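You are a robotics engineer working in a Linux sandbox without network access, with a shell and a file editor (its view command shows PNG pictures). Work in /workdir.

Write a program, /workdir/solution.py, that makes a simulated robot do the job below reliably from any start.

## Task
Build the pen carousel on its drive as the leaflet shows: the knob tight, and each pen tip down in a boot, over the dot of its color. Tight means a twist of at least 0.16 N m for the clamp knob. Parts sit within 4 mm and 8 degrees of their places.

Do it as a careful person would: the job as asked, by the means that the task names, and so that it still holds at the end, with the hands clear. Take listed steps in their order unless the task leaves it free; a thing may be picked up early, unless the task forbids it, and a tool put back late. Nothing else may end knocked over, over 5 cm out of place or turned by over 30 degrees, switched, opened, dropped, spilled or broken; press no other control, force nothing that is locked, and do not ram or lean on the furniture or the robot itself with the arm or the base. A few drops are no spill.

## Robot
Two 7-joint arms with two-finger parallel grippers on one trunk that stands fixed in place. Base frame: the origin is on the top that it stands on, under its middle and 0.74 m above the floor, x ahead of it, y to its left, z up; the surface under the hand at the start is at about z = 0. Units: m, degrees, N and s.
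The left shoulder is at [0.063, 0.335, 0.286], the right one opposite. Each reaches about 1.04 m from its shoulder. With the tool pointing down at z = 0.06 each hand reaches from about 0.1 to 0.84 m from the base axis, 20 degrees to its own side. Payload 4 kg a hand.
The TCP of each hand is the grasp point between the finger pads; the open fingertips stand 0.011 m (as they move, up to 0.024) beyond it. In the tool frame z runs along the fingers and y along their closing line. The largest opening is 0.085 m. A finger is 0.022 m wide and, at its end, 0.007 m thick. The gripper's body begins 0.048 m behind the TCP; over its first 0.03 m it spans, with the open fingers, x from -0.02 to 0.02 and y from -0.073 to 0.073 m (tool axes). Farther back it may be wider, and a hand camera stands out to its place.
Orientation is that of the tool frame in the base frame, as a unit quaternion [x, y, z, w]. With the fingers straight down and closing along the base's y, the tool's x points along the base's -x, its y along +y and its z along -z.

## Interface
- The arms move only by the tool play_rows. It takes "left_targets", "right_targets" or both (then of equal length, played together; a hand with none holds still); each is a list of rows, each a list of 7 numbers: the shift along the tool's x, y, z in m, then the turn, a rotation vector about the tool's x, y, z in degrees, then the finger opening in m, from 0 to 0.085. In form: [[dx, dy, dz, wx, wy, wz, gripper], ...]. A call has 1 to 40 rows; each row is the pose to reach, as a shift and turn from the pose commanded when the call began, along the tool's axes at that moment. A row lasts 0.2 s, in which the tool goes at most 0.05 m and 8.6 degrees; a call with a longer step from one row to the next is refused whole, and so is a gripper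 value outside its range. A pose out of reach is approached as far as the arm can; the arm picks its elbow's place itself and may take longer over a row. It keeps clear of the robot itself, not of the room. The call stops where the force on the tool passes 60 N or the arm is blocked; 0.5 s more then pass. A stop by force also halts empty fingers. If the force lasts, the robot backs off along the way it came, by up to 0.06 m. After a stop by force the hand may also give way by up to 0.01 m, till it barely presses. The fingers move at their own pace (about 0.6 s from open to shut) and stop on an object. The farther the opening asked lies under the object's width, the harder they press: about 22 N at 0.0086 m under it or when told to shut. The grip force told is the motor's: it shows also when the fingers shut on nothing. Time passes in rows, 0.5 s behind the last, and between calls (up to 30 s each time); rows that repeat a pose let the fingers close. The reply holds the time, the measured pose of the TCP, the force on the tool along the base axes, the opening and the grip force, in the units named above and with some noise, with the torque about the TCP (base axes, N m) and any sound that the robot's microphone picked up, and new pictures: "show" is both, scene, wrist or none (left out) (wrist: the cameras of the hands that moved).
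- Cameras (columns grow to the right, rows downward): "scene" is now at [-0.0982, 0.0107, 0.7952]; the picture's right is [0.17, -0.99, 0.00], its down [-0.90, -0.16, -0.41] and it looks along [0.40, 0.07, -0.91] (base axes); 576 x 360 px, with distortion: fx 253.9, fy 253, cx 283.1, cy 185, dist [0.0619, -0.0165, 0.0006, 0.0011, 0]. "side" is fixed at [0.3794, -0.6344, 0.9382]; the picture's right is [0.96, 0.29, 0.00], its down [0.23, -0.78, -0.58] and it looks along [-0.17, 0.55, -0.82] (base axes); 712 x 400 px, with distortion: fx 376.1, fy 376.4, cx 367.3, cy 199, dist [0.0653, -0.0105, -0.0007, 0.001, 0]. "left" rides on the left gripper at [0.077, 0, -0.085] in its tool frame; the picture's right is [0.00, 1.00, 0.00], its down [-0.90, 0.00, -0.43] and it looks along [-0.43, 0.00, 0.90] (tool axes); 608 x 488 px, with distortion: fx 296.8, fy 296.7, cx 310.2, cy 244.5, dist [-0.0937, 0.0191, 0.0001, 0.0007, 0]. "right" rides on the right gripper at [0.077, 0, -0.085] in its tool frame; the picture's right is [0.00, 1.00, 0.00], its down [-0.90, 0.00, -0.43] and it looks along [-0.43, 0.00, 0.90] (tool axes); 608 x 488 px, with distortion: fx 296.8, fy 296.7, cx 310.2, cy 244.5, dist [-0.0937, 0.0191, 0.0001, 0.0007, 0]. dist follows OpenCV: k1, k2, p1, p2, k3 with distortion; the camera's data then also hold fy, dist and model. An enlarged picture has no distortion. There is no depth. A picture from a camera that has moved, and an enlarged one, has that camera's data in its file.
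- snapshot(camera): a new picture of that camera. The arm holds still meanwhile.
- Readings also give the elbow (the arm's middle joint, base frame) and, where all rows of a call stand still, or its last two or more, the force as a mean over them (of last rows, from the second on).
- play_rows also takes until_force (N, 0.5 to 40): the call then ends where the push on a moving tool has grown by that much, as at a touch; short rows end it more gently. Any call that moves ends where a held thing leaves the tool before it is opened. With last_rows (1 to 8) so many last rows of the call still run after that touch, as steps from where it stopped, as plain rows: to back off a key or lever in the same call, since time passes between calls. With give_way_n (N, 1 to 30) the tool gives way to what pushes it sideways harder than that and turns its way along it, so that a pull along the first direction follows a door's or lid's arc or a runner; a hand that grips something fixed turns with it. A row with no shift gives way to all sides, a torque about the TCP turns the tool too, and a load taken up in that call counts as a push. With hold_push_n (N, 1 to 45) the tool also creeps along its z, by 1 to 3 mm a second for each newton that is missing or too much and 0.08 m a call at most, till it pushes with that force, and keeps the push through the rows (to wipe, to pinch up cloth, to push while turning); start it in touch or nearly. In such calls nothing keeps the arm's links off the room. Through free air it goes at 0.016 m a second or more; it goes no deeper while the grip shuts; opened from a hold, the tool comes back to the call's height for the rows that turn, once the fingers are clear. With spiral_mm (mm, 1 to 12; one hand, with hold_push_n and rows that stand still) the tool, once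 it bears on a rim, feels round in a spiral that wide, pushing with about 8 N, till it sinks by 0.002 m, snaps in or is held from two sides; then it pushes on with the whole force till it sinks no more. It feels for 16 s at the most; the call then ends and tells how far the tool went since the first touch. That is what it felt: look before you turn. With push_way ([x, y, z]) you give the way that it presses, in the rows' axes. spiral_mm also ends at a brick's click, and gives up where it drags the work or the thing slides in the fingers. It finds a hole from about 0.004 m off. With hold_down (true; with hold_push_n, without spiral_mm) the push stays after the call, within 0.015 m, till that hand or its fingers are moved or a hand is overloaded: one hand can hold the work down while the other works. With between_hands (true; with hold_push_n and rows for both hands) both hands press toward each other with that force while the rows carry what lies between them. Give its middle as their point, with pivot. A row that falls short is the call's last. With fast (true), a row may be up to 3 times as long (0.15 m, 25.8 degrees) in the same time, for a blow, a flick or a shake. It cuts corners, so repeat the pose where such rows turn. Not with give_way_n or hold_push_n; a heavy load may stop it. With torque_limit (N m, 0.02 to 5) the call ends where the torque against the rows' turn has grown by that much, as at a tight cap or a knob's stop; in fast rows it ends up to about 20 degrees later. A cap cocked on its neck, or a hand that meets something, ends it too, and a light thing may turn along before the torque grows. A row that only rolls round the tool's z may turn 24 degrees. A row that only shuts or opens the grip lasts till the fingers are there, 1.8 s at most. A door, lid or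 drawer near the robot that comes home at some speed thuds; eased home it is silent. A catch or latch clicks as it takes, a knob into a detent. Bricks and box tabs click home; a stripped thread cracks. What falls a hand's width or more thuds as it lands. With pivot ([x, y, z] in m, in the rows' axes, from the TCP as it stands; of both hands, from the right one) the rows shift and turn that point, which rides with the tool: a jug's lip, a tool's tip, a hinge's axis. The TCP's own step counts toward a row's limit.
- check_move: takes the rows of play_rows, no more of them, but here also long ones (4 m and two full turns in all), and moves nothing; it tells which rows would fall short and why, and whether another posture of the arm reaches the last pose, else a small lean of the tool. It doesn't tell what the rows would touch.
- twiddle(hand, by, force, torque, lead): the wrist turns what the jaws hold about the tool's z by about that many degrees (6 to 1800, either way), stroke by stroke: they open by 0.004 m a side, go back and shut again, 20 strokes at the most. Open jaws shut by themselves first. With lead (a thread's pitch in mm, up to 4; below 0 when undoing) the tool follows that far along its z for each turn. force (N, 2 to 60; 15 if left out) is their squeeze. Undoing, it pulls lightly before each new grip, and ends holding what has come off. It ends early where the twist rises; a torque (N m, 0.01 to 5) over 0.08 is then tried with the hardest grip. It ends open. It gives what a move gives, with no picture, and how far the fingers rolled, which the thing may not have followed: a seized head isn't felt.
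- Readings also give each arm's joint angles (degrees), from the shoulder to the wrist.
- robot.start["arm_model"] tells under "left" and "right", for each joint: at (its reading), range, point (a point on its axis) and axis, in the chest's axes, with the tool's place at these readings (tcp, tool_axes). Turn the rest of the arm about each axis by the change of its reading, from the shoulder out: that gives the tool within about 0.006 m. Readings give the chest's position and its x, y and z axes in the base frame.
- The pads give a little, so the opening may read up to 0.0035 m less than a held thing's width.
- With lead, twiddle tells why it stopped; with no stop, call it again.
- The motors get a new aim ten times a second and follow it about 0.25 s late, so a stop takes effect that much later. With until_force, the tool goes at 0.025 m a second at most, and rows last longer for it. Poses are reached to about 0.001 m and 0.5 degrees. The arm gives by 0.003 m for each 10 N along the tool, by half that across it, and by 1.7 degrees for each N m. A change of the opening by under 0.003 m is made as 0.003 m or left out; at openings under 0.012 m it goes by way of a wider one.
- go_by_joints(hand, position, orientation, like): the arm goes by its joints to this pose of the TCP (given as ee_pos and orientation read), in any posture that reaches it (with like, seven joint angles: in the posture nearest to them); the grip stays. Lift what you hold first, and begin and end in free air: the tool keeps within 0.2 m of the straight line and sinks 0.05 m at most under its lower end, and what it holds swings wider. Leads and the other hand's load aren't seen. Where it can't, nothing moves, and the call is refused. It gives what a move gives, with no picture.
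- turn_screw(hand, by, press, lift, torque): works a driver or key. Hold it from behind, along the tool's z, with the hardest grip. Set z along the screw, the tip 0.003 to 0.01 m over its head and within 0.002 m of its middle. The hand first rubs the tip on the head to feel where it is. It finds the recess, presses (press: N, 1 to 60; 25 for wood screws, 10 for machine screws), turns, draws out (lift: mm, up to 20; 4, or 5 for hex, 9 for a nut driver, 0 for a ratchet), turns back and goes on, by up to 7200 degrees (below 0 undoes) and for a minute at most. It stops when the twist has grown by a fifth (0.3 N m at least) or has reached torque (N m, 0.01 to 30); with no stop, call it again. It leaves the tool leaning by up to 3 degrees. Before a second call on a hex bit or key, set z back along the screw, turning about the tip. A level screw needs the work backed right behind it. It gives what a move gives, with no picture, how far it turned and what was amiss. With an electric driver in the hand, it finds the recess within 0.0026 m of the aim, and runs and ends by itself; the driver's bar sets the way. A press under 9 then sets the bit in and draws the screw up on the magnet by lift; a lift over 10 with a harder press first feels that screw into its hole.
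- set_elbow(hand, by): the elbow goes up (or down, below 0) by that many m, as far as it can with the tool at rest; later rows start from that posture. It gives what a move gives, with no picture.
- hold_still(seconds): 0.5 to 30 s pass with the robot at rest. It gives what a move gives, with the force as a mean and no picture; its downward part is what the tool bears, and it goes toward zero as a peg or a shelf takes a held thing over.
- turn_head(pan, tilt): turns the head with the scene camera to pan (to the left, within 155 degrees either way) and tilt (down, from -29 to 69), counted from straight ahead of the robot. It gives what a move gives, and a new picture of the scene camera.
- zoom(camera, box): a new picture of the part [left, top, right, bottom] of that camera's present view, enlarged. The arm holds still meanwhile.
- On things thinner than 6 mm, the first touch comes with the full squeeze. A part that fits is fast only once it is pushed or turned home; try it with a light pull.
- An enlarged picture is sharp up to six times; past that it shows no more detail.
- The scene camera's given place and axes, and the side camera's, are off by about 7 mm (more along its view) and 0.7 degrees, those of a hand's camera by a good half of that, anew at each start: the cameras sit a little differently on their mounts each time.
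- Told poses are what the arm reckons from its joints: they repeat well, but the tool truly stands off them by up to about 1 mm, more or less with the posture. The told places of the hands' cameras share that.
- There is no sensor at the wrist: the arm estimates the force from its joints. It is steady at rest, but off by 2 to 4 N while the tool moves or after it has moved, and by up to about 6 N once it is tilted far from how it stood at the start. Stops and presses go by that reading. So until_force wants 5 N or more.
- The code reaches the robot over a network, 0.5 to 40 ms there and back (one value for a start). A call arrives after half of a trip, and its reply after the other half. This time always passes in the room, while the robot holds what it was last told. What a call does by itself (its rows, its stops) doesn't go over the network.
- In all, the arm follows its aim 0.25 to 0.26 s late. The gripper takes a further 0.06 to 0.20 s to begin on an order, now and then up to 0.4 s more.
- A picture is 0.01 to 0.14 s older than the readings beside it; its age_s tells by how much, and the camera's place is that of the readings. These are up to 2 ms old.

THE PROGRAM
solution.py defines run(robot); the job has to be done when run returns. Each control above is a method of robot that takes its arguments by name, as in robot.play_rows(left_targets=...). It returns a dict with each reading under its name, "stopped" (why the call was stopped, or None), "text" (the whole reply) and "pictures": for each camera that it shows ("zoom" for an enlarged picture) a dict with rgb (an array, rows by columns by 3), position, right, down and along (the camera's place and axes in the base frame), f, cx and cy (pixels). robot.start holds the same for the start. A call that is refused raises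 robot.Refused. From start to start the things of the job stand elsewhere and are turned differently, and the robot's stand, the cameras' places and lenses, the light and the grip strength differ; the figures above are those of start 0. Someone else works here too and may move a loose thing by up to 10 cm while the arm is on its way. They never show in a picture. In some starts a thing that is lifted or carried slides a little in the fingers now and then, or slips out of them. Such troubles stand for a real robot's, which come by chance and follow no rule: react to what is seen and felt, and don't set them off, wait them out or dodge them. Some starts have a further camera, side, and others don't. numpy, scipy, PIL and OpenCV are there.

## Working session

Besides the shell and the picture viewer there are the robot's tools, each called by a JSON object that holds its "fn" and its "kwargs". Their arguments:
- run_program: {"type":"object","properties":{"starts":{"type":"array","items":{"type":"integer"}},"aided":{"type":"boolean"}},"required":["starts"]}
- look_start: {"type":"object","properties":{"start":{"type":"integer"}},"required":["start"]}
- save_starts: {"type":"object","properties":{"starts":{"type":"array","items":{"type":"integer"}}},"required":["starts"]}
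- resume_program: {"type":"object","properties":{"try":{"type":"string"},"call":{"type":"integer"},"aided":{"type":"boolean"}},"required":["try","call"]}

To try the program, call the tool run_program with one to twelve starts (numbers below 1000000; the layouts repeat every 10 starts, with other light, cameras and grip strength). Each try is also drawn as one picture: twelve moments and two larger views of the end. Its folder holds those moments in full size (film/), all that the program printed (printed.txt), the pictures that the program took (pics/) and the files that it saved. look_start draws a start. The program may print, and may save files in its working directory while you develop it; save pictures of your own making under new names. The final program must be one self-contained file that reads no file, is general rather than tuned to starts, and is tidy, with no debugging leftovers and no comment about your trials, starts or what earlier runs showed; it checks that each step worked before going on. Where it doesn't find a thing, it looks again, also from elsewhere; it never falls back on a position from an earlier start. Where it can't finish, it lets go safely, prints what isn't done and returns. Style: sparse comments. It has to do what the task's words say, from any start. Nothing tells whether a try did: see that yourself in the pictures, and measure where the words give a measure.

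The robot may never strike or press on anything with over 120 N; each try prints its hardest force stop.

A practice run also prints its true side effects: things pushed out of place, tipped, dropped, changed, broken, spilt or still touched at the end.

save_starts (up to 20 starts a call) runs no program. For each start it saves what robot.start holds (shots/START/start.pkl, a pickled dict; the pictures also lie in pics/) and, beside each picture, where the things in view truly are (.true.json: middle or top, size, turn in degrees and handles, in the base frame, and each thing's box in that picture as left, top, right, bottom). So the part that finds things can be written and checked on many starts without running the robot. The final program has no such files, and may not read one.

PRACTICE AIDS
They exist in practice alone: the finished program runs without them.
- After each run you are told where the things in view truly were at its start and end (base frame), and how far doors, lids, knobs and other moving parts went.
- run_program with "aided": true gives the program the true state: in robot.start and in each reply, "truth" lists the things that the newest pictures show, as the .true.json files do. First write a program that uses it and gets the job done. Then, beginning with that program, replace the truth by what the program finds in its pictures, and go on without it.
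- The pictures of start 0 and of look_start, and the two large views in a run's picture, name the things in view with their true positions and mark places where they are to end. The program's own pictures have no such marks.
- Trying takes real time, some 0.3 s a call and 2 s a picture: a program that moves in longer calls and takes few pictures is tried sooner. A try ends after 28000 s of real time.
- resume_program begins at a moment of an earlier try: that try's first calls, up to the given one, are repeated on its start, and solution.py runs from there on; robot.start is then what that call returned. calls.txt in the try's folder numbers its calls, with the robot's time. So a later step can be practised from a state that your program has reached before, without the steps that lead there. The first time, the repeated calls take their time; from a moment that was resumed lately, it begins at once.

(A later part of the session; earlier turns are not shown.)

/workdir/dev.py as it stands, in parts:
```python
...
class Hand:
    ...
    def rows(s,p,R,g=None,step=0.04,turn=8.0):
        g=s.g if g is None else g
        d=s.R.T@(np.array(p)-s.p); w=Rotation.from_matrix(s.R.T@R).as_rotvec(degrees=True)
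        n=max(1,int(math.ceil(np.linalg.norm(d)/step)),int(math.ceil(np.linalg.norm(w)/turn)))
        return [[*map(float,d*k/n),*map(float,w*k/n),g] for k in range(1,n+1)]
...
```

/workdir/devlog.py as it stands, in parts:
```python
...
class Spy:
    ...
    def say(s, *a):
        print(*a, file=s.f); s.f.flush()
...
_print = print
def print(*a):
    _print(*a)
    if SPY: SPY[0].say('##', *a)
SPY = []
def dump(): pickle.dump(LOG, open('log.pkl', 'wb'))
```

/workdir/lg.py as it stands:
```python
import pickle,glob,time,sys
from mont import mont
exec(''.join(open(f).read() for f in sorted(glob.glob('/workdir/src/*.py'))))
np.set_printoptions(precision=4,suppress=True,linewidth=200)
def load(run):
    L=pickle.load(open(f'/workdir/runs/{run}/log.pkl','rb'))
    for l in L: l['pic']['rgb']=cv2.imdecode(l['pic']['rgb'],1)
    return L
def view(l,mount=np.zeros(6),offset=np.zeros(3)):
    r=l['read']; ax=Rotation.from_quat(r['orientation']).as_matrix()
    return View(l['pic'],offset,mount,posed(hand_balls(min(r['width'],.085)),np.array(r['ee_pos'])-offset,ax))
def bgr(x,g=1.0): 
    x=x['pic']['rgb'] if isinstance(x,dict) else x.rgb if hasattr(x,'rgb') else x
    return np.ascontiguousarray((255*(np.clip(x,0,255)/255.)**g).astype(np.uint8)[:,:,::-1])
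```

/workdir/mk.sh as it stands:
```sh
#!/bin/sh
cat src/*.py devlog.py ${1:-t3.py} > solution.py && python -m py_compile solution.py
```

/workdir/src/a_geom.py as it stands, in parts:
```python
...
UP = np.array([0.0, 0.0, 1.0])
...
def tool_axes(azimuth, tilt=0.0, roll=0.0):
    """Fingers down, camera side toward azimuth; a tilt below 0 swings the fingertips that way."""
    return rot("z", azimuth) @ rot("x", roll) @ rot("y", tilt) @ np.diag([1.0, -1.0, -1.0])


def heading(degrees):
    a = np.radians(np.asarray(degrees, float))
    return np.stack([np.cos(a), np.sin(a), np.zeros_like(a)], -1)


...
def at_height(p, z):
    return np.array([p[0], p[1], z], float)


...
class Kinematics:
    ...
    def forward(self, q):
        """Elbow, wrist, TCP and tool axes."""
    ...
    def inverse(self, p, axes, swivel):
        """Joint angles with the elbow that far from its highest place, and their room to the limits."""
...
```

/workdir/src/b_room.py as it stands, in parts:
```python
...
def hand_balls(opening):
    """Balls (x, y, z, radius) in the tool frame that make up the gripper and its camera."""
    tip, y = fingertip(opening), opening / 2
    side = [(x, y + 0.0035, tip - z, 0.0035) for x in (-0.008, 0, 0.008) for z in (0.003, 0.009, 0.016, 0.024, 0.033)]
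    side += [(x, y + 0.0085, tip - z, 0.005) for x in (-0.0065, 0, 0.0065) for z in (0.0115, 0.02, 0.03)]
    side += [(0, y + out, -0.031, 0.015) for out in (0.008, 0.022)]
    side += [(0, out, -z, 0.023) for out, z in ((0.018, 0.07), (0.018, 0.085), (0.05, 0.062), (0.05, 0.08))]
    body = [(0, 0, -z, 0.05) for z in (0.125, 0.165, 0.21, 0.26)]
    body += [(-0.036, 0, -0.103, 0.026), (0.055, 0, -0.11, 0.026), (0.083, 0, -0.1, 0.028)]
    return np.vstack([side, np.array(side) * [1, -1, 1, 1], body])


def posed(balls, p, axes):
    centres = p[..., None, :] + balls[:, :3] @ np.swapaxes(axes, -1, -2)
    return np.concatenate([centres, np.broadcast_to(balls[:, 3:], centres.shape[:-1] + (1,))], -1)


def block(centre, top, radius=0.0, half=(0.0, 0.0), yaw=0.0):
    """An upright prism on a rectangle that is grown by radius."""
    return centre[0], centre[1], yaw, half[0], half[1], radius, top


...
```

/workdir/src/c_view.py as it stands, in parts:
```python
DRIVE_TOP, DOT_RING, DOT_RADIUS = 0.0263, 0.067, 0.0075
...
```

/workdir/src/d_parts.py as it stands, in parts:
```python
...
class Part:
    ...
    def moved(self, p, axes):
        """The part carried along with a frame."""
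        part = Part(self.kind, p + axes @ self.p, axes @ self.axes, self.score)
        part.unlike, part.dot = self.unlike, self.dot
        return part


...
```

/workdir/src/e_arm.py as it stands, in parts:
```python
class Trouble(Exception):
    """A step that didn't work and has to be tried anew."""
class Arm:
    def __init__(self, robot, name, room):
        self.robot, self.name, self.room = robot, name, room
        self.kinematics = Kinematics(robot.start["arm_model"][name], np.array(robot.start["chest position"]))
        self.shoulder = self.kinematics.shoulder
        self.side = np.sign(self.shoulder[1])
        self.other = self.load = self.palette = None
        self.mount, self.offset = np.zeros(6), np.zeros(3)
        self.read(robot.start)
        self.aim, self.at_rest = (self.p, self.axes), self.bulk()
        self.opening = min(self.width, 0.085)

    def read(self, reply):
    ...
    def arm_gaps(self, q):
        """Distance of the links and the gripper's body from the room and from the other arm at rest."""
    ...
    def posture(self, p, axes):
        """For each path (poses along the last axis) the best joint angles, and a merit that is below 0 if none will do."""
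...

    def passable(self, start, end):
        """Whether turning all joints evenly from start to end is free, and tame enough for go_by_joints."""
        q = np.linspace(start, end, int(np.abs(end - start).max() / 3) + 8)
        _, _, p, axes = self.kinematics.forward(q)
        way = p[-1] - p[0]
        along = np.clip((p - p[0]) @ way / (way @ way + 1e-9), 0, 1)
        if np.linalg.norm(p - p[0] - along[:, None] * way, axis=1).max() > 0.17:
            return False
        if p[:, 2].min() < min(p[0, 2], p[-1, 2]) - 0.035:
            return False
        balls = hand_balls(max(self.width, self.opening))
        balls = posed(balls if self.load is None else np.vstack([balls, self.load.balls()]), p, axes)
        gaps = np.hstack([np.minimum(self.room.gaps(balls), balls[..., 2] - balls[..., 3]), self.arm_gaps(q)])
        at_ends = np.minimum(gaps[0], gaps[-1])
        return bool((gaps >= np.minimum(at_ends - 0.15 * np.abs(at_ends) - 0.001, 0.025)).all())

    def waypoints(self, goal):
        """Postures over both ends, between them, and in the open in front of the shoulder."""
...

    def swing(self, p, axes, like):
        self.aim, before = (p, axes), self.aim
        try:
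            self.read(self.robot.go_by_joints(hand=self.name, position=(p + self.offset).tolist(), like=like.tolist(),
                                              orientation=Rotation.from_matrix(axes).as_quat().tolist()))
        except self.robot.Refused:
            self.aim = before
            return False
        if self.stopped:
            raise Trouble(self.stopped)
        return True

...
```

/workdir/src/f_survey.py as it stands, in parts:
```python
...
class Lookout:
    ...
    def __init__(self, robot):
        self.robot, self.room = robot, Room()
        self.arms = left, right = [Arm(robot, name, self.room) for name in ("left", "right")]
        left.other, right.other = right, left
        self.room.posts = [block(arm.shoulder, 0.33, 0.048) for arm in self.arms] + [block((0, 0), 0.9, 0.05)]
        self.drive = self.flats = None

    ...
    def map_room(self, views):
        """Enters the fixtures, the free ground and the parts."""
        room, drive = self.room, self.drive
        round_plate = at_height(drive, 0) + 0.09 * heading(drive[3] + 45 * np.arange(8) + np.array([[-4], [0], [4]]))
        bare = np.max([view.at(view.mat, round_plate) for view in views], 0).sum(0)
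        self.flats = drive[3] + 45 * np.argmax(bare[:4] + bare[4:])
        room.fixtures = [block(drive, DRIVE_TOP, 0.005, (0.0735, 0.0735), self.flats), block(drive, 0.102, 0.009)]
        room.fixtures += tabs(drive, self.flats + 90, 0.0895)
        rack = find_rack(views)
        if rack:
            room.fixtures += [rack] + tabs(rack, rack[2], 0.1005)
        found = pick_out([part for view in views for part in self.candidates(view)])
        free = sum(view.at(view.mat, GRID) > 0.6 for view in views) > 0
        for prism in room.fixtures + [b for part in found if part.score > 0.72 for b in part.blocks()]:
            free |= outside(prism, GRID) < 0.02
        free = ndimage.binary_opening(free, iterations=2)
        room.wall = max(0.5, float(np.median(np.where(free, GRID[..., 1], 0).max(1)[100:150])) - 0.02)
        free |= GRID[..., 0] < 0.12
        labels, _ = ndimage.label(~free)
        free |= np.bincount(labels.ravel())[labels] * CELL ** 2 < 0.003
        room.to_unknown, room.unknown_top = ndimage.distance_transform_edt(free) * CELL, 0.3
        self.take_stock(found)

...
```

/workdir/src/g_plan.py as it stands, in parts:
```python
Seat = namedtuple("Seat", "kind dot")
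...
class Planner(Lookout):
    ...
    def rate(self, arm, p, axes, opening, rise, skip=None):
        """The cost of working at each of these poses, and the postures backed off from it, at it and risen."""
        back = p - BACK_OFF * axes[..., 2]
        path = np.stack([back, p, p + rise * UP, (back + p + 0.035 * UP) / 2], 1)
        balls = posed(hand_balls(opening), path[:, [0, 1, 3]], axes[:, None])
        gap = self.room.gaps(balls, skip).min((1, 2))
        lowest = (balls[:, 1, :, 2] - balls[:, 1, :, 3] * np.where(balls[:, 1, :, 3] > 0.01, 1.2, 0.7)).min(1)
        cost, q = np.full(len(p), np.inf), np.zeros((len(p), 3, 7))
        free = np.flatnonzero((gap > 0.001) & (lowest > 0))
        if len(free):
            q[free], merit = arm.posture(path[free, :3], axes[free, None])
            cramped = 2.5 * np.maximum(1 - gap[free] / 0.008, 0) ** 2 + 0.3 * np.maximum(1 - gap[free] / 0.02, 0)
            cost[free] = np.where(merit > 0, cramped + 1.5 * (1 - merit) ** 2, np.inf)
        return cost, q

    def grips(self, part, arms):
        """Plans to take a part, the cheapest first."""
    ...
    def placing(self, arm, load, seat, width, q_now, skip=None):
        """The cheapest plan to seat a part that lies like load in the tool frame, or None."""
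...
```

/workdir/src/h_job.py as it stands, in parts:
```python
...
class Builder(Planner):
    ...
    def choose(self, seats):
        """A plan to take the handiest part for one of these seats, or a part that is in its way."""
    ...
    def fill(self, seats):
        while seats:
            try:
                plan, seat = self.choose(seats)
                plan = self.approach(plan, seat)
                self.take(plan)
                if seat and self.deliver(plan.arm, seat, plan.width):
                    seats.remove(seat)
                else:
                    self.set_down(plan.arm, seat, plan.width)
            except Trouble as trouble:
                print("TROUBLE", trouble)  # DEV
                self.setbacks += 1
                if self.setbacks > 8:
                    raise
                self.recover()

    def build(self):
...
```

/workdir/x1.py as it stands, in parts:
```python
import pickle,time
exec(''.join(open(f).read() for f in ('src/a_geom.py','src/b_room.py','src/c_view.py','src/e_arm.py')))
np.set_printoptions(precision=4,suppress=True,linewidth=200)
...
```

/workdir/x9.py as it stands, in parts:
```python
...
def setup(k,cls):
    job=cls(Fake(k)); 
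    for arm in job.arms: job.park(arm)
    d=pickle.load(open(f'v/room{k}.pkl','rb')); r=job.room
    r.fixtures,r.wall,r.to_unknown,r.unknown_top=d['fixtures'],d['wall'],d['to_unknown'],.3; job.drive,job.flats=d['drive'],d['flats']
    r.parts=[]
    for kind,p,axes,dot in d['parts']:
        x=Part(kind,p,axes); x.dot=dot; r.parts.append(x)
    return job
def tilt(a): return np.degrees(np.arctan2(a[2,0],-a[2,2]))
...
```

{"fn": "run_program", "kwargs": {"starts": [43,46,48], "aided": true}}

```text
start 43: the program crashed; ended at 8 s after 1 calls; force stops 0; side effects: none; picture: runs/013_start43/film.png
truly, at the start (base frame, m): carousel wheel middle [0.405, 0.199, 0.012], turned 120.0 degrees; rubber boot middle [0.205, -0.071, 0.01], turned -69.0 degrees; rubber boot middle [0.301, 0.347, 0.01], turned 62.0 degrees; rubber boot middle [0.361, 0.085, 0.01], turned -155.0 degrees; rubber boot middle [0.199, 0.152, 0.01], turned 98.0 degrees; rubber boot middle [0.177, 0.023, 0.01], turned 50.0 degrees; rubber boot middle [0.522, -0.124, 0.01], turned 162.0 degrees; rubber boot middle [0.406, 0.086, 0.01], turned 79.0 degrees; rubber boot middle [0.175, -0.034, 0.01], turned 33.0 degrees; spacer sleeve middle [0.17, -0.339, 0.009], turned -120.0 degrees; pen guide middle [0.464, -0.334, 0.01], turned 136.0 degrees; black plotter pen middle [0.475, -0.042, 0.008], turned 96.0 degrees; red plotter pen middle [0.358, -0.173, 0.008], turned -1.0 degrees; green plotter pen middle [0.322, -0.387, 0.008], turned 129.0 degrees; blue plotter pen middle [0.134, -0.126, 0.008], turned 174.0 degrees; purple plotter pen middle [0.21, -0.416, 0.008], turned 90.0 degrees
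truly, at the end (base frame, m): carousel wheel middle [0.405, 0.199, 0.012], turned 120.0 degrees; rubber boot middle [0.205, -0.071, 0.01], turned -69.0 degrees; rubber boot middle [0.301, 0.347, 0.01], turned 62.0 degrees; rubber boot middle [0.361, 0.085, 0.01], turned -155.0 degrees; rubber boot middle [0.199, 0.152, 0.01], turned 98.0 degrees; rubber boot middle [0.177, 0.023, 0.01], turned 50.0 degrees; rubber boot middle [0.522, -0.124, 0.01], turned 162.0 degrees; rubber boot middle [0.406, 0.086, 0.01], turned 79.0 degrees; rubber boot middle [0.175, -0.034, 0.01], turned 33.0 degrees; spacer sleeve middle [0.17, -0.339, 0.009], turned -120.0 degrees; pen guide middle [0.464, -0.334, 0.01], turned 136.0 degrees; black plotter pen middle [0.475, -0.042, 0.008], turned 96.0 degrees; red plotter pen middle [0.358, -0.173, 0.008], turned -1.0 degrees; green plotter pen middle [0.322, -0.387, 0.008], turned 129.0 degrees; blue plotter pen middle [0.134, -0.126, 0.008], turned 174.0 degrees; purple plotter pen middle [0.21, -0.416, 0.008], turned 90.0 degrees
Traceback (most recent call last):
  File "solution.py", line 1416, in run
    try: job.build()
         ~~~~~~~~~^^
  File "solution.py", line 1363, in build
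    self.park(arm)
    ~~~~~~~~~^^^^^
  File "solution.py", line 883, in park
    if not arm.go_to([(place, tool_axes(0))]):
           ~~~~~~~~~^^^^^^^^^^^^^^^^^^^^^^^^^
  File "solution.py", line 791, in go_to
    self.travel(p[best], axes[best], q[best, 0])
    ~~~~~~~~~~~^^^^^^^^^^^^^^^^^^^^^^^^^^^^^^^^^
  File "solution.py", line 766, in travel
    if self.swing(*pose, nodes[route[1]]):
       ~~~~~~~~~~^^^^^^^^^^^^^^^^^^^^^^^^
  File "solution.py", line 775, in swing
    self.read(self.robot.go_by_joints(hand=self.name, position=(p + self.offset).tolist(), like=like.tolist(),
              ~~~~~~~~~~~~~~~~~~~~~~~^^^^^^^^^^^^^^^^^^^^^^^^^^^^^^^^^^^^^^^^^^^^^^^^^^^^^^^^^^^^^^^^^^^^^^^^^
  File "solution.py", line 1403, in call
    s.say(s.n, name[:4], h[0], '%.0f+%.1f' % (s.t, dt), np.array(o[h + '_ee_pos']), 'q', np.round(o[h + '_joint angles']).astype(int), 'F', o[h + '_ft_force'], 'w', o[h + '_width'], o[h + '_finger_force'],
    ~~~~~^^^^^^^^^^^^^^^^^^^^^^^^^^^^^^^^^^^^^^^^^^^^^^^^^^^^^^^^^^^^^^^^^^^^^^^^^^^^^^^^^^^^^^^^^^^^^^^^^^^^^^^^^^^^^^^^^^^^^^^^^^^^^^^^^^^^^^^^^^^^^^^^^^^^^^^^^^^^^^^^^^^^^^^^^^^^^^^^^^^^^^^^^^^^^^^^^^^^
  File "solution.py", line 1385, in say
    print(*a, file=s.f); s.f.flush()
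    ~~~~~^^^^^^^^^^^^^^
TypeError: print() got an unexpected keyword argument 'file'

start 46: the program crashed; ended at 8 s after 1 calls; force stops 0; side effects: none; picture: runs/013_start46/film.png
truly, at the start (base frame, m): carousel wheel middle [0.072, 0.164, 0.012], turned -149.0 degrees; rubber boot middle [0.477, -0.162, 0.01], turned 3.0 degrees; rubber boot middle [0.336, 0.13, 0.01], turned 59.0 degrees; rubber boot middle [0.455, 0.221, 0.01], turned 32.0 degrees; rubber boot middle [0.415, 0.115, 0.01], turned 111.0 degrees; rubber boot middle [0.339, -0.295, 0.01], turned -8.0 degrees; rubber boot middle [0.252, 0.111, 0.01], turned -81.0 degrees; rubber boot middle [0.238, 0.172, 0.01], turned -88.0 degrees; rubber boot middle [0.198, -0.013, 0.01], turned -164.0 degrees; spacer sleeve middle [0.382, 0.011, 0.009], turned -56.0 degrees; pen guide middle [0.407, -0.461, 0.01], turned 65.0 degrees; black plotter pen middle [0.336, -0.248, 0.008], turned -73.0 degrees; red plotter pen middle [0.462, -0.091, 0.008], turned 71.0 degrees; green plotter pen middle [0.223, -0.488, 0.007], turned -92.0 degrees; blue plotter pen middle [0.203, 0.039, 0.008], turned 44.0 degrees; purple plotter pen middle [0.479, -0.275, 0.008], turned -28.0 degrees
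truly, at the end (base frame, m): carousel wheel middle [0.072, 0.164, 0.012], turned -149.0 degrees; rubber boot middle [0.477, -0.162, 0.01], turned 3.0 degrees; rubber boot middle [0.336, 0.13, 0.01], turned 59.0 degrees; rubber boot middle [0.455, 0.221, 0.01], turned 32.0 degrees; rubber boot middle [0.415, 0.115, 0.01], turned 111.0 degrees; rubber boot middle [0.339, -0.295, 0.01], turned -8.0 degrees; rubber boot middle [0.252, 0.111, 0.01], turned -81.0 degrees; rubber boot middle [0.238, 0.172, 0.01], turned -88.0 degrees; rubber boot middle [0.198, -0.013, 0.01], turned -164.0 degrees; spacer sleeve middle [0.382, 0.011, 0.009], turned -56.0 degrees; pen guide middle [0.407, -0.461, 0.01], turned 65.0 degrees; black plotter pen middle [0.336, -0.248, 0.008], turned -73.0 degrees; red plotter pen middle [0.462, -0.091, 0.008], turned 71.0 degrees; green plotter pen middle [0.223, -0.488, 0.007], turned -92.0 degrees; blue plotter pen middle [0.203, 0.039, 0.008], turned 44.0 degrees; purple plotter pen middle [0.479, -0.275, 0.008], turned -28.0 degrees
Traceback (most recent call last):
  File "solution.py", line 1416, in run
    try: job.build()
         ~~~~~~~~~^^
  File "solution.py", line 1363, in build
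    self.park(arm)
    ~~~~~~~~~^^^^^
  File "solution.py", line 883, in park
    if not arm.go_to([(place, tool_axes(0))]):
           ~~~~~~~~~^^^^^^^^^^^^^^^^^^^^^^^^^
  File "solution.py", line 791, in go_to
    self.travel(p[best], axes[best], q[best, 0])
    ~~~~~~~~~~~^^^^^^^^^^^^^^^^^^^^^^^^^^^^^^^^^
  File "solution.py", line 766, in travel
    if self.swing(*pose, nodes[route[1]]):
       ~~~~~~~~~~^^^^^^^^^^^^^^^^^^^^^^^^
  File "solution.py", line 775, in swing
    self.read(self.robot.go_by_joints(hand=self.name, position=(p + self.offset).tolist(), like=like.tolist(),
              ~~~~~~~~~~~~~~~~~~~~~~~^^^^^^^^^^^^^^^^^^^^^^^^^^^^^^^^^^^^^^^^^^^^^^^^^^^^^^^^^^^^^^^^^^^^^^^^^
  File "solution.py", line 1403, in call
    s.say(s.n, name[:4], h[0], '%.0f+%.1f' % (s.t, dt), np.array(o[h + '_ee_pos']), 'q', np.round(o[h + '_joint angles']).astype(int), 'F', o[h + '_ft_force'], 'w', o[h + '_width'], o[h + '_finger_force'],
    ~~~~~^^^^^^^^^^^^^^^^^^^^^^^^^^^^^^^^^^^^^^^^^^^^^^^^^^^^^^^^^^^^^^^^^^^^^^^^^^^^^^^^^^^^^^^^^^^^^^^^^^^^^^^^^^^^^^^^^^^^^^^^^^^^^^^^^^^^^^^^^^^^^^^^^^^^^^^^^^^^^^^^^^^^^^^^^^^^^^^^^^^^^^^^^^^^^^^^^^^^
  File "solution.py", line 1385, in say
    print(*a, file=s.f); s.f.flush()
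    ~~~~~^^^^^^^^^^^^^^
TypeError: print() got an unexpected keyword argument 'file'

start 48: the program crashed; ended at 8 s after 1 calls; force stops 0; side effects: none; picture: runs/013_start48/film.png
truly, at the start (base frame, m): carousel wheel middle [0.392, 0.195, 0.012], turned 167.0 degrees; rubber boot middle [0.25, 0.142, 0.01], turned -13.0 degrees; rubber boot middle [0.287, 0.295, 0.01], turned -151.0 degrees; rubber boot middle [0.151, 0.227, 0.01], turned 110.0 degrees; rubber boot middle [0.092, 0.125, 0.01], turned -53.0 degrees; rubber boot middle [0.182, -0.047, 0.01], turned 15.0 degrees; rubber boot middle [0.547, 0.161, 0.01], turned 64.0 degrees; rubber boot middle [0.395, 0.049, 0.01], turned 84.0 degrees; rubber boot middle [0.297, 0.074, 0.01], turned 3.0 degrees; spacer sleeve middle [0.525, 0.068, 0.009], turned -142.0 degrees; pen guide middle [0.404, -0.296, 0.01], turned 5.0 degrees; black plotter pen middle [0.25, -0.436, 0.008], turned 79.0 degrees; red plotter pen middle [0.161, -0.111, 0.008], turned -8.0 degrees; green plotter pen middle [0.421, -0.436, 0.008], turned 157.0 degrees; blue plotter pen middle [0.514, -0.277, 0.008], turned -176.0 degrees; purple plotter pen middle [0.097, -0.215, 0.008], turned 92.0 degrees
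truly, at the end (base frame, m): carousel wheel middle [0.392, 0.195, 0.012], turned 167.0 degrees; rubber boot middle [0.25, 0.142, 0.01], turned -13.0 degrees; rubber boot middle [0.287, 0.295, 0.01], turned -151.0 degrees; rubber boot middle [0.151, 0.227, 0.01], turned 110.0 degrees; rubber boot middle [0.092, 0.125, 0.01], turned -53.0 degrees; rubber boot middle [0.182, -0.047, 0.01], turned 15.0 degrees; rubber boot middle [0.547, 0.161, 0.01], turned 64.0 degrees; rubber boot middle [0.395, 0.049, 0.01], turned 84.0 degrees; rubber boot middle [0.297, 0.074, 0.01], turned 3.0 degrees; spacer sleeve middle [0.525, 0.068, 0.009], turned -142.0 degrees; pen guide middle [0.404, -0.296, 0.01], turned 5.0 degrees; black plotter pen middle [0.25, -0.436, 0.008], turned 79.0 degrees; red plotter pen middle [0.161, -0.111, 0.008], turned -8.0 degrees; green plotter pen middle [0.421, -0.436, 0.008], turned 157.0 degrees; blue plotter pen middle [0.514, -0.277, 0.008], turned -176.0 degrees; purple plotter pen middle [0.097, -0.215, 0.008], turned 92.0 degrees
Traceback (most recent call last):
  File "solution.py", line 1416, in run
    try: job.build()
         ~~~~~~~~~^^
  File "solution.py", line 1363, in build
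    self.park(arm)
    ~~~~~~~~~^^^^^
  File "solution.py", line 883, in park
    if not arm.go_to([(place, tool_axes(0))]):
           ~~~~~~~~~^^^^^^^^^^^^^^^^^^^^^^^^^
  File "solution.py", line 791, in go_to
    self.travel(p[best], axes[best], q[best, 0])
    ~~~~~~~~~~~^^^^^^^^^^^^^^^^^^^^^^^^^^^^^^^^^
  File "solution.py", line 766, in travel
    if self.swing(*pose, nodes[route[1]]):
       ~~~~~~~~~~^^^^^^^^^^^^^^^^^^^^^^^^
  File "solution.py", line 775, in swing
    self.read(self.robot.go_by_joints(hand=self.name, position=(p + self.offset).tolist(), like=like.tolist(),
              ~~~~~~~~~~~~~~~~~~~~~~~^^^^^^^^^^^^^^^^^^^^^^^^^^^^^^^^^^^^^^^^^^^^^^^^^^^^^^^^^^^^^^^^^^^^^^^^^
  File "solution.py", line 1403, in call
    s.say(s.n, name[:4], h[0], '%.0f+%.1f' % (s.t, dt), np.array(o[h + '_ee_pos']), 'q', np.round(o[h + '_joint angles']).astype(int), 'F', o[h + '_ft_force'], 'w', o[h + '_width'], o[h + '_finger_force'],
    ~~~~~^^^^^^^^^^^^^^^^^^^^^^^^^^^^^^^^^^^^^^^^^^^^^^^^^^^^^^^^^^^^^^^^^^^^^^^^^^^^^^^^^^^^^^^^^^^^^^^^^^^^^^^^^^^^^^^^^^^^^^^^^^^^^^^^^^^^^^^^^^^^^^^^^^^^^^^^^^^^^^^^^^^^^^^^^^^^^^^^^^^^^^^^^^^^^^^^^^^^
  File "solution.py", line 1385, in say
    print(*a, file=s.f); s.f.flush()
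    ~~~~~^^^^^^^^^^^^^^
TypeError: print() got an unexpected keyword argument 'file'
```

```bash
cd /workdir && python - <<'EOF'
def sub(f,a,b):
    s=open(f).read(); assert s.count(a)==1,(f,a,s.count(a)); open(f,'w').write(s.replace(a,b))
sub('devlog.py',"print(*a, file=s.f); s.f.flush()","_print(*a, file=s.f); s.f.flush()")
sub('devlog.py',"""    _print(*a)
    if SPY: SPY[0].say('##', *a)""","""    if not SPY or str(a[0]).startswith(('TROUBLE', 'Not', 'END', 'Done')): _print(*(([SPY[0].n] if SPY else []) + list(a)))
    if SPY: SPY[0].say('##', *a)""")
EOF
cat > t3.py <<'EOF'
def run(robot):
    import traceback
    robot = Spy(robot); job = Builder(robot)
    try: job.build()
    except Exception as e:
        print('END', repr(e), [(f.name, f.lineno) for f in traceback.extract_tb(e.__traceback__)])
    finally: dump()
EOF
cat > sim.py <<'EOF'
# kinematic stand-in for the robot, to test planning offline
import pickle, numpy as np
from scipy.spatial.transform import Rotation
class Fake:
    class Refused(Exception): pass
    def __init__(s,k):
        s.start=pickle.load(open(f'/workdir/shots/{k}/start.pkl','rb')); s.o=dict(s.start); s.n=0; s.arms={}
    def go_by_joints(s,hand,position,orientation,like):
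        o=s.o=dict(s.o); o['clock']+=np.abs(np.array(like)-o[hand+'_joint angles']).max()/20+.5
        o[hand+'_ee_pos']=position; o[hand+'_orientation']=orientation; o[hand+'_joint angles']=like; s.n+=1; o['stopped']=None
        return o
    def play_rows(s,left_targets=None,right_targets=None,**kw):
        hand='left' if left_targets else 'right'; rows=np.array(left_targets or right_targets); o=s.o=dict(s.o); s.n+=1
        d=np.diff(np.vstack([np.zeros(7),rows]),axis=0); assert np.linalg.norm(d[:,:3],axis=1).max()<=.05 and np.linalg.norm(d[:,3:6],axis=1).max()<=8.6 and len(rows)<=40 and 0<=rows[-1,6]<=.085
        R=Rotation.from_quat(o[hand+'_orientation']); p=np.array(o[hand+'_ee_pos'])+R.apply(rows[-1,:3]); R=R*Rotation.from_rotvec(rows[-1,3:6],degrees=True)
        q,room=s.arms[hand].kinematics.inverse(p+np.zeros((37,1)),R.as_matrix(),np.linspace(-90,90,37)); i=np.abs(q-o[hand+'_joint angles']).max(1).argmin()
        if room[i].min()<0: print('   !! joint limit',q[i].round())
        w=rows[-1,6]; 
        if abs(w-o[hand+'_width'])>1e-6 and not (o[hand+'_finger_force']>2 and w<o[hand+'_width']):
            shut=w<o[hand+'_width']-.005 and np.abs(rows[-1,:3]).max()<1e-6
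            o[hand+'_finger_force']=20 if shut else 0; o[hand+'_width']=w+(.003 if shut and w>.012 and w<.013 else .007 if shut else 0)
        o[hand+'_ee_pos']=p.tolist(); o[hand+'_orientation']=R.as_quat().tolist(); o[hand+'_joint angles']=q[i].tolist(); o['clock']+=.2*len(rows)+.5; o['stopped']=None
        return o
    def twiddle(s,**kw):
        o=s.o=dict(s.o); o['stopped']='the twist at the wrist rose'; o['text']='fingers rolled: 2.0'; return o
EOF
cat > x10.py <<'EOF'
# whole job on the kinematic stand-in
from x9 import *
import types
class Dry(Builder):
    def survey(s): pass
    def track(s,view,part): return True
    def look_at_load(s,arm): pass
    def inspect(s,arm,part): return True
    def update(s,views): pass
    def search(s): pass
    def set_down(s,arm,*a):
        keep=[]; rel=s.release
        s.release=lambda plan:(rel(plan),keep.append(plan.part))
        super().set_down(arm,*a); del s.release
        s.room.parts+=[p for p in keep if p not in s.room.parts]
Arm.look=Arm.zoom=lambda *a:None
for k in map(int,sys.argv[1:]):
    job=setup(k,Dry); job.robot.arms={a.name:a for a in job.arms}; t=time.time()
    job.arms[0].palette=types.SimpleNamespace(dots=pickle.load(open(f'v/room{k}.pkl','rb'))['dots'])
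    try: job.build()
    except Trouble as e: print('FAILED',e)
    print('layout',k,'calls',job.robot.n,'clock',round(job.robot.o['clock']),'cpu',round(time.time()-t))
EOF
python x10.py 6 | grep -v seat; python - <<'EOF'
import sys; sys.path.insert(0,'/workdir')
from x9 import *
job=setup(9,Planner); part=job.room.parts[0]
P=job.grips(part,job.arms)
for p in P[:3]+[p for p in P if abs(tilt(p.axes))<1][:3]:
    load=part.moved(-p.axes.T@p.p,p.axes.T); on=job.placing(p.arm,load,Seat('wheel',None),p.width,p.q[2],part)
    print(p.arm.name,round(p.cost,2),tilt(p.axes),p.q[1].round(),on and on.cost)
EOF
```

```text
take wheel None left cost 1.7 [0.0706 0.1648 0.012 ] 0.028 0.04 -30
take boot None left cost 0.7 [0.4538 0.2211 0.0095] 0.016 0.028 0
take boot None right cost 0.6 [0.2359 0.1724 0.0095] 0.016 0.028 0
take boot None right cost 0.9 [ 0.3379 -0.2947  0.0095] 0.016 0.028 0
take boot None right cost 0.7 [ 0.4754 -0.1619  0.0095] 0.016 0.028 0
take boot None right cost 0.7 [ 0.1961 -0.0124  0.0095] 0.016 0.028 0
take boot None right cost 0.6 [0.2506 0.1116 0.0095] 0.016 0.028 0
take boot None right cost 0.7 [0.4134 0.1148 0.0095] 0.016 0.028 0
take boot None right cost 1.7 [0.3345 0.1304 0.0095] 0.016 0.028 15
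take sleeve None right cost 0.9 [0.3805 0.0108 0.0085] 0.025 0.037000000000000005 0
take guide None right cost 0.5 [ 0.4053 -0.4607  0.01  ] 0.028 0.04 0
take knob None left cost 0.9 [ 0.1812 -0.3057  0.012 ] 0.0292 0.0412 15
take pen 1 right cost 0.9 [ 0.1111 -0.2338  0.0082] 0.012 0.024 45
take pen 0 right cost 1.0 [ 0.4785 -0.2742  0.0082] 0.012 0.024 45
take pen 7 right cost 3.0 [0.2024 0.0395 0.0098] 0.017 0.029 0
lay [0.24   0.06   0.0101] cost 1.7
take pen 7 right cost 1.3 [0.24   0.06   0.0101] 0.012 0.024 35
take pen 6 right cost 3.6 [ 0.2218 -0.488   0.0068] 0.012 0.019 -20
lay [ 0.45 -0.45  0.01] cost 2.7
take pen 6 left cost 1.9 [ 0.45 -0.45  0.01] 0.012 0.024 45
TROUBLE the left arm has no free way
TROUBLE the left arm has no free way
TROUBLE the left arm has no free way
TROUBLE the left arm has no free way
TROUBLE the left arm has no free way
TROUBLE the left arm has no free way
TROUBLE the left arm has no free way
TROUBLE the left arm has no free way
TROUBLE the left arm has no free way
FAILED the left arm has no free way
layout 6 calls 268 clock 436 cpu 32
left 0.44 0.0 [  8.  38.   0. 113.  -0.  29. -12.] None
left 0.44 0.0 [  8.  38.   0. 113.  -0.  29. -27.] None
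left 0.44 0.0 [  8.  38.   0. 113.  -0.  29. -42.] None
left 0.44 0.0 [  8.  38.   0. 113.  -0.  29. -12.] None
left 0.44 0.0 [  8.  38.   0. 113.  -0.  29. -27.] None
left 0.44 0.0 [  8.  38.   0. 113.  -0.  29. -42.] None
```

```bash
cd /workdir && python - <<'EOF'
def sub(f,a,b):
    s=open(f).read(); assert s.count(a)==1,(f,a,s.count(a)); open(f,'w').write(s.replace(a,b))
sub('src/b_room.py','for out in (0.008, 0.022)]','for out in (0.014, 0.022)]')
sub('src/f_survey.py','''        room.fixtures = [block(drive, DRIVE_TOP, 0.005, (0.0735, 0.0735), self.flats), block(drive, 0.102, 0.009)]
''','''        room.fixtures = [block(drive, DRIVE_TOP, 0.005, (0.0735, 0.0735), self.flats),
                         block(drive, 0.09, 0, (0.006, 0.006), self.flats), block(drive, 0.102, 0.003)]
''')
sub('x9.py',"    r.parts=[]\n","    r.parts=[]\n    if r.fixtures[1][6]>.1: r.fixtures[1:2]=[block(job.drive, 0.09, 0, (0.006, 0.006), job.flats), block(job.drive, 0.102, 0.003)]\n")
EOF
cat > /tmp/d1.py <<'EOF'
import sys; sys.path.insert(0,'/workdir'); sys.argv=sys.argv[:1]
from x10 import *
job=setup(6,Dry); job.robot.arms={a.name:a for a in job.arms}
job.arms[0].palette=types.SimpleNamespace(dots=pickle.load(open('v/room6.pkl','rb'))['dots'])
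old=Arm.travel
def travel(s,p,axes,goal):
    try: old(s,p,axes,goal)
    except Trouble:
        print(s.name,s.p,s.q.round(),p,goal.round())
        W=s.waypoints(goal); print(len(W),[s.passable(s.q,w) for w in W].count(True),[s.passable(w,goal) for w in W].count(True))
        print(s.arm_gaps(s.q).round(3)); raise SystemExit
Arm.travel=travel
job.build()
EOF
python /tmp/d1.py | tail -5
```

```text
take pen 6 left cost 1.9 [ 0.45 -0.45  0.01] 0.012 0.024 45
   seat Seat(kind='pen', dot=6) short -0.0 cost 0.6
left [ 0.237  -0.1663  0.1658] [ 64.  52. -53.  94.  78.  93.  39.] [ 0.0863 -0.1329  0.0705] [ 131.   60.   23.   91.   35.   63. -139.]
27 21 3
[0.05  0.028 0.024 0.05  0.05  0.05  0.037 0.093 0.146 0.203 0.253 0.321 0.387 0.459 0.111 0.086 0.064 0.051 0.148 0.16  0.175 0.164 0.295]
```

```bash
cd /workdir && python - <<'EOF'
s=open('src/e_arm.py').read()
a=s.index('    def passable(self'); b=s.index('    def swing(self')
s=s[:a]+'''    def all_gaps(self, q):
        _, _, p, axes = self.kinematics.forward(q)
        balls = hand_balls(max(self.width, self.opening))
        balls = posed(balls if self.load is None else np.vstack([balls, self.load.balls()]), p, axes)
        return np.hstack([np.minimum(self.room.gaps(balls), balls[..., 2] - balls[..., 3]), self.arm_gaps(q)])

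    def passable(self, start, end):
        """Whether turning all joints evenly from start to end is free, and tame enough for go_by_joints."""
        q = np.linspace(start, end, int(np.abs(end - start).max() / 3) + 8)
        p = self.kinematics.forward(q)[2]
        way = p[-1] - p[0]
        along = np.clip((p - p[0]) @ way / (way @ way + 1e-9), 0, 1)
        astray = np.linalg.norm(p - p[0] - along[:, None] * way, axis=1).max()
        if astray > 0.17 or p[:, 2].min() < min(p[0, 2], p[-1, 2]) - 0.035:
            return False
        gaps = self.all_gaps(q)
        at_ends = np.minimum(gaps[0], gaps[-1])
        return bool((gaps >= np.minimum(at_ends - 0.3 * np.abs(at_ends) - 0.001, 0.02)).all())

    def waypoints(self, goal):
        """Postures over both ends, between them, and in the open in front of the shoulder."""
        _, _, ends, frames = self.kinematics.forward(np.array([self.q, goal]))
        turn = Rotation.from_matrix(frames[0].T @ frames[1]).as_rotvec()
        poses = [(ends[0] + t * (ends[1] - ends[0]) + rise * UP, frames[0] @ Rotation.from_rotvec(t * turn).as_matrix())
                 for t in (0, 0.25, 0.5, 0.75, 1) for rise in (0.06, 0.15)]
        poses += [(at_height(self.shoulder, 0.3) + 0.33 * heading(way), tool_axes(way + spin))
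                  for way in self.side * np.array([-60, -30, 0]) for spin in range(-150, 151, 50)]
        q, merit = self.posture(*(np.array(column)[:, None] for column in zip(*poses)))
        return q[merit > 0, 0]

    def detours(self, goal):
        """Postures strewn round the direct way."""
        chance = np.random.default_rng(0)
        q = self.q + np.clip(chance.uniform(-0.2, 1.2, (400, 1)), 0, 1) * (goal - self.q) + chance.normal(0, 15, (400, 7))
        low, high = self.kinematics.range.T
        return q[((q > low + 5) & (q < high - 5)).all(1) & (self.kinematics.forward(q)[3][:, 2, 2] < -0.3)]

    def travel(self, p, axes, goal):
        """Goes by the joints to a pose with the posture goal, over waypoints where needed."""
        for sources in ([self.waypoints], [self.waypoints, self.detours]):
            stops = np.vstack([source(goal) for source in sources])
            stops = stops[self.all_gaps(stops).min(1) > 0.012][:100] if len(stops) else stops
            if self.follow_route(np.vstack([self.q, goal, stops]), (p, axes)):
                return
        raise Trouble("the %s arm has no free way" % self.name)

    def follow_route(self, nodes, end):
        """Takes the shortest free route from the first posture to the second; False if there is none."""
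        cost = np.abs(nodes[:, None] - nodes).max(-1) + 25
        here, checked = 0, set()
        while here != 1:
            route = [here]
            following = dijkstra(cost, indices=1, directed=False, return_predecessors=True)[1]
            while route[-1] != 1:
                route.append(following[route[-1]])
                if route[-1] < 0:
                    return False
            legs = [leg for leg in zip(route, route[1:]) if leg not in checked]
            barred = next((leg for leg in legs if not self.passable(*nodes[list(leg)])), None)
            checked.update(legs[:legs.index(barred)] if barred else legs)
            if not barred:
                pose = end if route[1] == 1 else self.kinematics.forward(nodes[route[1]])[2:]
                if self.swing(*pose, nodes[route[1]]):
                    here = route[1]
                    continue
                barred = here, route[1]
            cost[barred] = cost[barred[::-1]] = 0
        return True

'''+s[b:]
open('src/e_arm.py','w').write(s)
def sub(f,a,b):
    s=open(f).read(); assert s.count(a)==1,(f,a,s.count(a)); open(f,'w').write(s.replace(a,b))
sub('src/g_plan.py','''            cost[free] = np.where(merit > 0, cramped + 1.5 * (1 - merit) ** 2, np.inf)
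''','''            across = 4 * np.maximum(-arm.side * p[free, 1] - 0.12, 0)
            shunned = sum(np.abs(q[free, 1] - failed).max(1) < 25 for failed in arm.failed)
            cost[free] = np.where(merit > 0, cramped + across + shunned + 1.5 * (1 - merit) ** 2, np.inf)
''')
sub('src/e_arm.py','''        self.mount, self.offset = np.zeros(6), np.zeros(3)
''','''        self.mount, self.offset, self.failed = np.zeros(6), np.zeros(3), []
''')
EOF
python x10.py 6 3 2>&1| grep -v "seat\|take boot"; ./mk.sh
```

```text
take wheel None right cost 0.7 [0.0706 0.1648 0.012 ] 0.028 0.04 0
take sleeve None left cost 0.3 [0.3805 0.0108 0.0085] 0.025 0.037000000000000005 0
take guide None right cost 0.4 [ 0.4053 -0.4607  0.01  ] 0.028 0.04 0
take knob None right cost 1.4 [ 0.1812 -0.3057  0.012 ] 0.0292 0.0412 -30
take pen 1 right cost 0.9 [ 0.1111 -0.2338  0.0082] 0.012 0.024 45
take pen 0 right cost 1.0 [ 0.4785 -0.2742  0.0082] 0.012 0.024 45
take pen 7 right cost 3.0 [0.2024 0.0395 0.0098] 0.017 0.029 0
lay [0.24   0.06   0.0101] cost 1.7
take pen 7 right cost 1.3 [0.24   0.06   0.0101] 0.012 0.024 35
take pen 6 right cost 3.6 [ 0.2218 -0.488   0.0068] 0.012 0.019 -20
lay [ 0.45 -0.48  0.01] cost 1.8
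take pen 6 right cost 1.3 [ 0.45 -0.48  0.01] 0.012 0.024 35
take pen 2 right cost 1.4 [ 0.4119 -0.2655  0.0073] 0.012 0.024 -45
TROUBLE the left arm has no free way
TROUBLE the left arm has no free way
TROUBLE the left arm has no free way
TROUBLE the left arm has no free way
TROUBLE the left arm has no free way
TROUBLE the left arm has no free way
TROUBLE the left arm has no free way
TROUBLE the left arm has no free way
TROUBLE the left arm has no free way
FAILED the left arm has no free way
layout 6 calls 275 clock 456 cpu 41
Traceback (most recent call last):
  File "/workdir/x10.py", line 18, in <module>
    job=setup(k,Dry); job.robot.arms={a.name:a for a in job.arms}; t=time.time()
  File "/workdir/x9.py", line 7, in setup
    d=pickle.load(open(f'v/room{k}.pkl','rb')); r=job.room
                  ~~~~^^^^^^^^^^^^^^^^^^^^^^^
FileNotFoundError: [Errno 2] No such file or directory: 'v/room3.pkl'
```

```bash
cd /workdir && python - <<'EOF'
def sub(f,a,b):
    s=open(f).read(); assert s.count(a)==1,(f,a,s.count(a)); open(f,'w').write(s.replace(a,b))
sub('src/f_survey.py','''        self.room.posts = [block(arm.shoulder, 0.33, 0.048) for arm in self.arms] + [block((0, 0), 0.9, 0.05)]
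''','''        mast_and_back = block((-0.3, 0), 0.9, 0.05, (0.3, 0))
        self.room.posts = [block(arm.shoulder, 0.33, 0.048) for arm in self.arms] + [mast_and_back]
''')
sub('src/h_job.py','''            except Trouble as trouble:
''','''            except Trouble as trouble:
                if plan:
                    plan.arm.failed.append(plan.q[1])
''')
sub('src/h_job.py','''            try:
                plan, seat = self.choose(seats)''','''            plan = None
            try:
                plan, seat = self.choose(seats)''')
EOF
python x10.py 6 2>&1| grep -v "seat\|take boot" | tail -8; ./mk.sh
```

```text
take pen 5 right cost 1.4 [ 0.45 -0.39  0.01] 0.012 0.024 57
take pen 4 right cost 3.8 [ 0.3346 -0.2469  0.0077] 0.012 0.024 -20
lay [ 0.42  -0.3    0.011] cost 2.1
take pen 4 right cost 1.3 [ 0.42  -0.3    0.011] 0.012 0.024 35
take pen 3 left cost 3.3 [ 0.1922 -0.1336  0.0074] 0.017 0.029 0
lay [0.36   0.09   0.0101] cost 2.8
take pen 3 right cost 1.8 [0.36   0.09   0.0101] 0.012 0.024 35
layout 6 calls 330 clock 595 cpu 35
```

{"fn": "run_program", "kwargs": {"starts": [43,46,48], "aided": true}}

```text
start 43: the program ran to its end; ended at 618 s after 282 calls; force stops 0; side effects: pc pen blue is still touched; picture: runs/014_start43/film.png
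truly, at the start (base frame, m): carousel wheel middle [0.405, 0.199, 0.012], turned 120.0 degrees; rubber boot middle [0.205, -0.071, 0.01], turned -69.0 degrees; rubber boot middle [0.301, 0.347, 0.01], turned 62.0 degrees; rubber boot middle [0.361, 0.085, 0.01], turned -155.0 degrees; rubber boot middle [0.199, 0.152, 0.01], turned 98.0 degrees; rubber boot middle [0.177, 0.023, 0.01], turned 50.0 degrees; rubber boot middle [0.522, -0.124, 0.01], turned 162.0 degrees; rubber boot middle [0.406, 0.086, 0.01], turned 79.0 degrees; rubber boot middle [0.175, -0.034, 0.01], turned 33.0 degrees; spacer sleeve middle [0.17, -0.339, 0.009], turned -120.0 degrees; pen guide middle [0.464, -0.334, 0.01], turned 136.0 degrees; black plotter pen middle [0.475, -0.042, 0.008], turned 96.0 degrees; red plotter pen middle [0.358, -0.173, 0.008], turned -1.0 degrees; green plotter pen middle [0.322, -0.387, 0.008], turned 129.0 degrees; blue plotter pen middle [0.134, -0.126, 0.008], turned 174.0 degrees; purple plotter pen middle [0.21, -0.416, 0.008], turned 90.0 degrees
truly, at the end (base frame, m): carousel wheel middle [0.316, -0.025, 0.041], turned 90.0 degrees; rubber boot middle [0.288, 0.005, 0.045], turned -52.0 degrees; rubber boot middle [0.356, -0.025, 0.044], turned -40.0 degrees; rubber boot middle [0.318, -0.069, 0.045], turned -151.0 degrees; rubber boot middle [0.345, 0.003, 0.044], turned 83.0 degrees; rubber boot middle [0.286, -0.056, 0.045], turned 11.0 degrees; rubber boot middle [0.317, 0.015, 0.045], turned 139.0 degrees; rubber boot middle [0.345, -0.057, 0.044], turned 68.0 degrees; rubber boot middle [0.276, -0.024, 0.046], turned 20.0 degrees; spacer sleeve middle [0.344, -0.022, 0.051], turned -95.0 degrees; pen guide middle [0.316, -0.025, 0.075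], turned 180.0 degrees; black plotter pen middle [0.475, -0.042, 0.008], turned 96.0 degrees; red plotter pen middle [0.358, -0.173, 0.008], turned -1.0 degrees; green plotter pen middle [0.322, -0.387, 0.008], turned 129.0 degrees; blue plotter pen middle [0.349, -0.058, 0.148], turned -165.0 degrees; purple plotter pen middle [0.448, -0.25, 0.008], turned -161.0 degrees
281 TROUBLE there is no free spot for the pen
282 END Trouble('there is no free spot for the pen') [('run', 1441), ('build', 1391), ('fill', 1383), ('recover', 1356), ('set_down', 1322)]

start 46: the program ran to its end; ended at 1084 s after 551 calls; force stops 0; side effects: pc pen green is still touched; picture: runs/014_start46/film.png
truly, at the start (base frame, m): carousel wheel middle [0.072, 0.164, 0.012], turned -149.0 degrees; rubber boot middle [0.477, -0.162, 0.01], turned 3.0 degrees; rubber boot middle [0.336, 0.13, 0.01], turned 59.0 degrees; rubber boot middle [0.455, 0.221, 0.01], turned 32.0 degrees; rubber boot middle [0.415, 0.115, 0.01], turned 111.0 degrees; rubber boot middle [0.339, -0.295, 0.01], turned -8.0 degrees; rubber boot middle [0.252, 0.111, 0.01], turned -81.0 degrees; rubber boot middle [0.238, 0.172, 0.01], turned -88.0 degrees; rubber boot middle [0.198, -0.013, 0.01], turned -164.0 degrees; spacer sleeve middle [0.382, 0.011, 0.009], turned -56.0 degrees; pen guide middle [0.407, -0.461, 0.01], turned 65.0 degrees; black plotter pen middle [0.336, -0.248, 0.008], turned -73.0 degrees; red plotter pen middle [0.462, -0.091, 0.008], turned 71.0 degrees; green plotter pen middle [0.223, -0.488, 0.007], turned -92.0 degrees; blue plotter pen middle [0.203, 0.039, 0.008], turned 44.0 degrees; purple plotter pen middle [0.479, -0.275, 0.008], turned -28.0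 degrees
truly, at the end (base frame, m): carousel wheel middle [0.316, -0.125, 0.041], turned 88.0 degrees; rubber boot middle [0.348, -0.099, 0.045], turned 32.0 degrees; rubber boot middle [0.285, -0.156, 0.045], turned 1.0 degrees; rubber boot middle [0.344, -0.153, 0.045], turned 12.0 degrees; rubber boot middle [0.276, -0.122, 0.045], turned 111.0 degrees; rubber boot middle [0.356, -0.129, 0.045], turned 33.0 degrees; rubber boot middle [0.29, -0.094, 0.044], turned -84.0 degrees; rubber boot middle [0.316, -0.169, 0.045], turned -89.0 degrees; rubber boot middle [0.32, -0.085, 0.045], turned -176.0 degrees; spacer sleeve middle [0.315, -0.125, 0.062], turned -72.0 degrees; pen guide middle [0.316, -0.125, 0.08], turned -178.0 degrees; black plotter pen middle [0.336, -0.248, 0.008], turned -73.0 degrees; red plotter pen middle [0.462, -0.091, 0.008], turned 71.0 degrees; green plotter pen middle [0.315, -0.167, 0.167], turned -64.0 degrees; blue plotter pen middle [0.433, -0.257, 0.008], turned 165.0 degrees; purple plotter pen middle [0.358, -0.123, 0.071], turned 27.0 degrees
93 TROUBLE stopped in row 2 (right hand): the held thing left the tool; the commanded pose is now the measured one
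198 TROUBLE stopped in row 3 (left hand): the held thing left the tool; the commanded pose is now the measured one
327 TROUBLE stopped (right hand): the held thing left the tool; the commanded pose is now the measured one
510 TROUBLE the pen isn't where it was
550 TROUBLE there is no free spot for the pen
551 END Trouble('there is no free spot for the pen') [('run', 1441), ('build', 1391), ('fill', 1383), ('recover', 1356), ('set_down', 1322)]

start 48: the program ran to its end; ended at 399 s after 242 calls; force stops 0; side effects: none; picture: runs/014_start48/film.png
truly, at the start (base frame, m): carousel wheel middle [0.392, 0.195, 0.012], turned 167.0 degrees; rubber boot middle [0.25, 0.142, 0.01], turned -13.0 degrees; rubber boot middle [0.287, 0.295, 0.01], turned -151.0 degrees; rubber boot middle [0.151, 0.227, 0.01], turned 110.0 degrees; rubber boot middle [0.092, 0.125, 0.01], turned -53.0 degrees; rubber boot middle [0.182, -0.047, 0.01], turned 15.0 degrees; rubber boot middle [0.547, 0.161, 0.01], turned 64.0 degrees; rubber boot middle [0.395, 0.049, 0.01], turned 84.0 degrees; rubber boot middle [0.297, 0.074, 0.01], turned 3.0 degrees; spacer sleeve middle [0.525, 0.068, 0.009], turned -142.0 degrees; pen guide middle [0.404, -0.296, 0.01], turned 5.0 degrees; black plotter pen middle [0.25, -0.436, 0.008], turned 79.0 degrees; red plotter pen middle [0.161, -0.111, 0.008], turned -8.0 degrees; green plotter pen middle [0.421, -0.436, 0.008], turned 157.0 degrees; blue plotter pen middle [0.514, -0.277, 0.008], turned -176.0 degrees; purple plotter pen middle [0.097, -0.215, 0.008], turned 92.0 degrees
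truly, at the end (base frame, m): carousel wheel middle [0.316, -0.075, 0.041], turned 90.0 degrees; rubber boot middle [0.297, -0.092, 0.048], turned -54.0 degrees; rubber boot middle [0.358, -0.075, 0.047], turned 21.0 degrees; rubber boot middle [0.248, 0.139, 0.008], turned 96.0 degrees; rubber boot middle [0.272, -0.077, 0.045], turned 157.0 degrees; rubber boot middle [0.345, -0.048, 0.045], turned -14.0 degrees; rubber boot middle [0.343, -0.18, 0.008], turned 50.0 degrees; rubber boot middle [0.318, -0.035, 0.045], turned 83.0 degrees; rubber boot middle [0.288, -0.046, 0.045], turned 9.0 degrees; spacer sleeve middle [0.525, 0.068, 0.009], turned -142.0 degrees; pen guide middle [0.404, -0.296, 0.01], turned 5.0 degrees; black plotter pen middle [0.25, -0.436, 0.008], turned 79.0 degrees; red plotter pen middle [0.161, -0.111, 0.008], turned -8.0 degrees; green plotter pen middle [0.421, -0.436, 0.008], turned 157.0 degrees; blue plotter pen middle [0.514, -0.277, 0.008], turned -176.0 degrees; purple plotter pen middle [0.097, -0.215, 0.008], turned 92.0 degrees
61 TROUBLE stopped in row 3 (left hand): the held thing left the tool; the commanded pose is now the measured one
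67 TROUBLE the boot isn't where it was
73 TROUBLE the boot isn't where it was
79 TROUBLE the boot isn't where it was
105 TROUBLE the fingers didn't get the boot
131 TROUBLE stopped in row 2 (right hand): the held thing left the tool; the commanded pose is now the measured one
155 TROUBLE the fingers didn't get the boot
236 TROUBLE stopped (right hand): the held thing left the tool; the commanded pose is now the measured one
242 TROUBLE the boot isn't where it was
242 END Trouble("the boot isn't where it was") [('run', 1441), ('build', 1391), ('fill', 1370), ('approach', 1238)]
```

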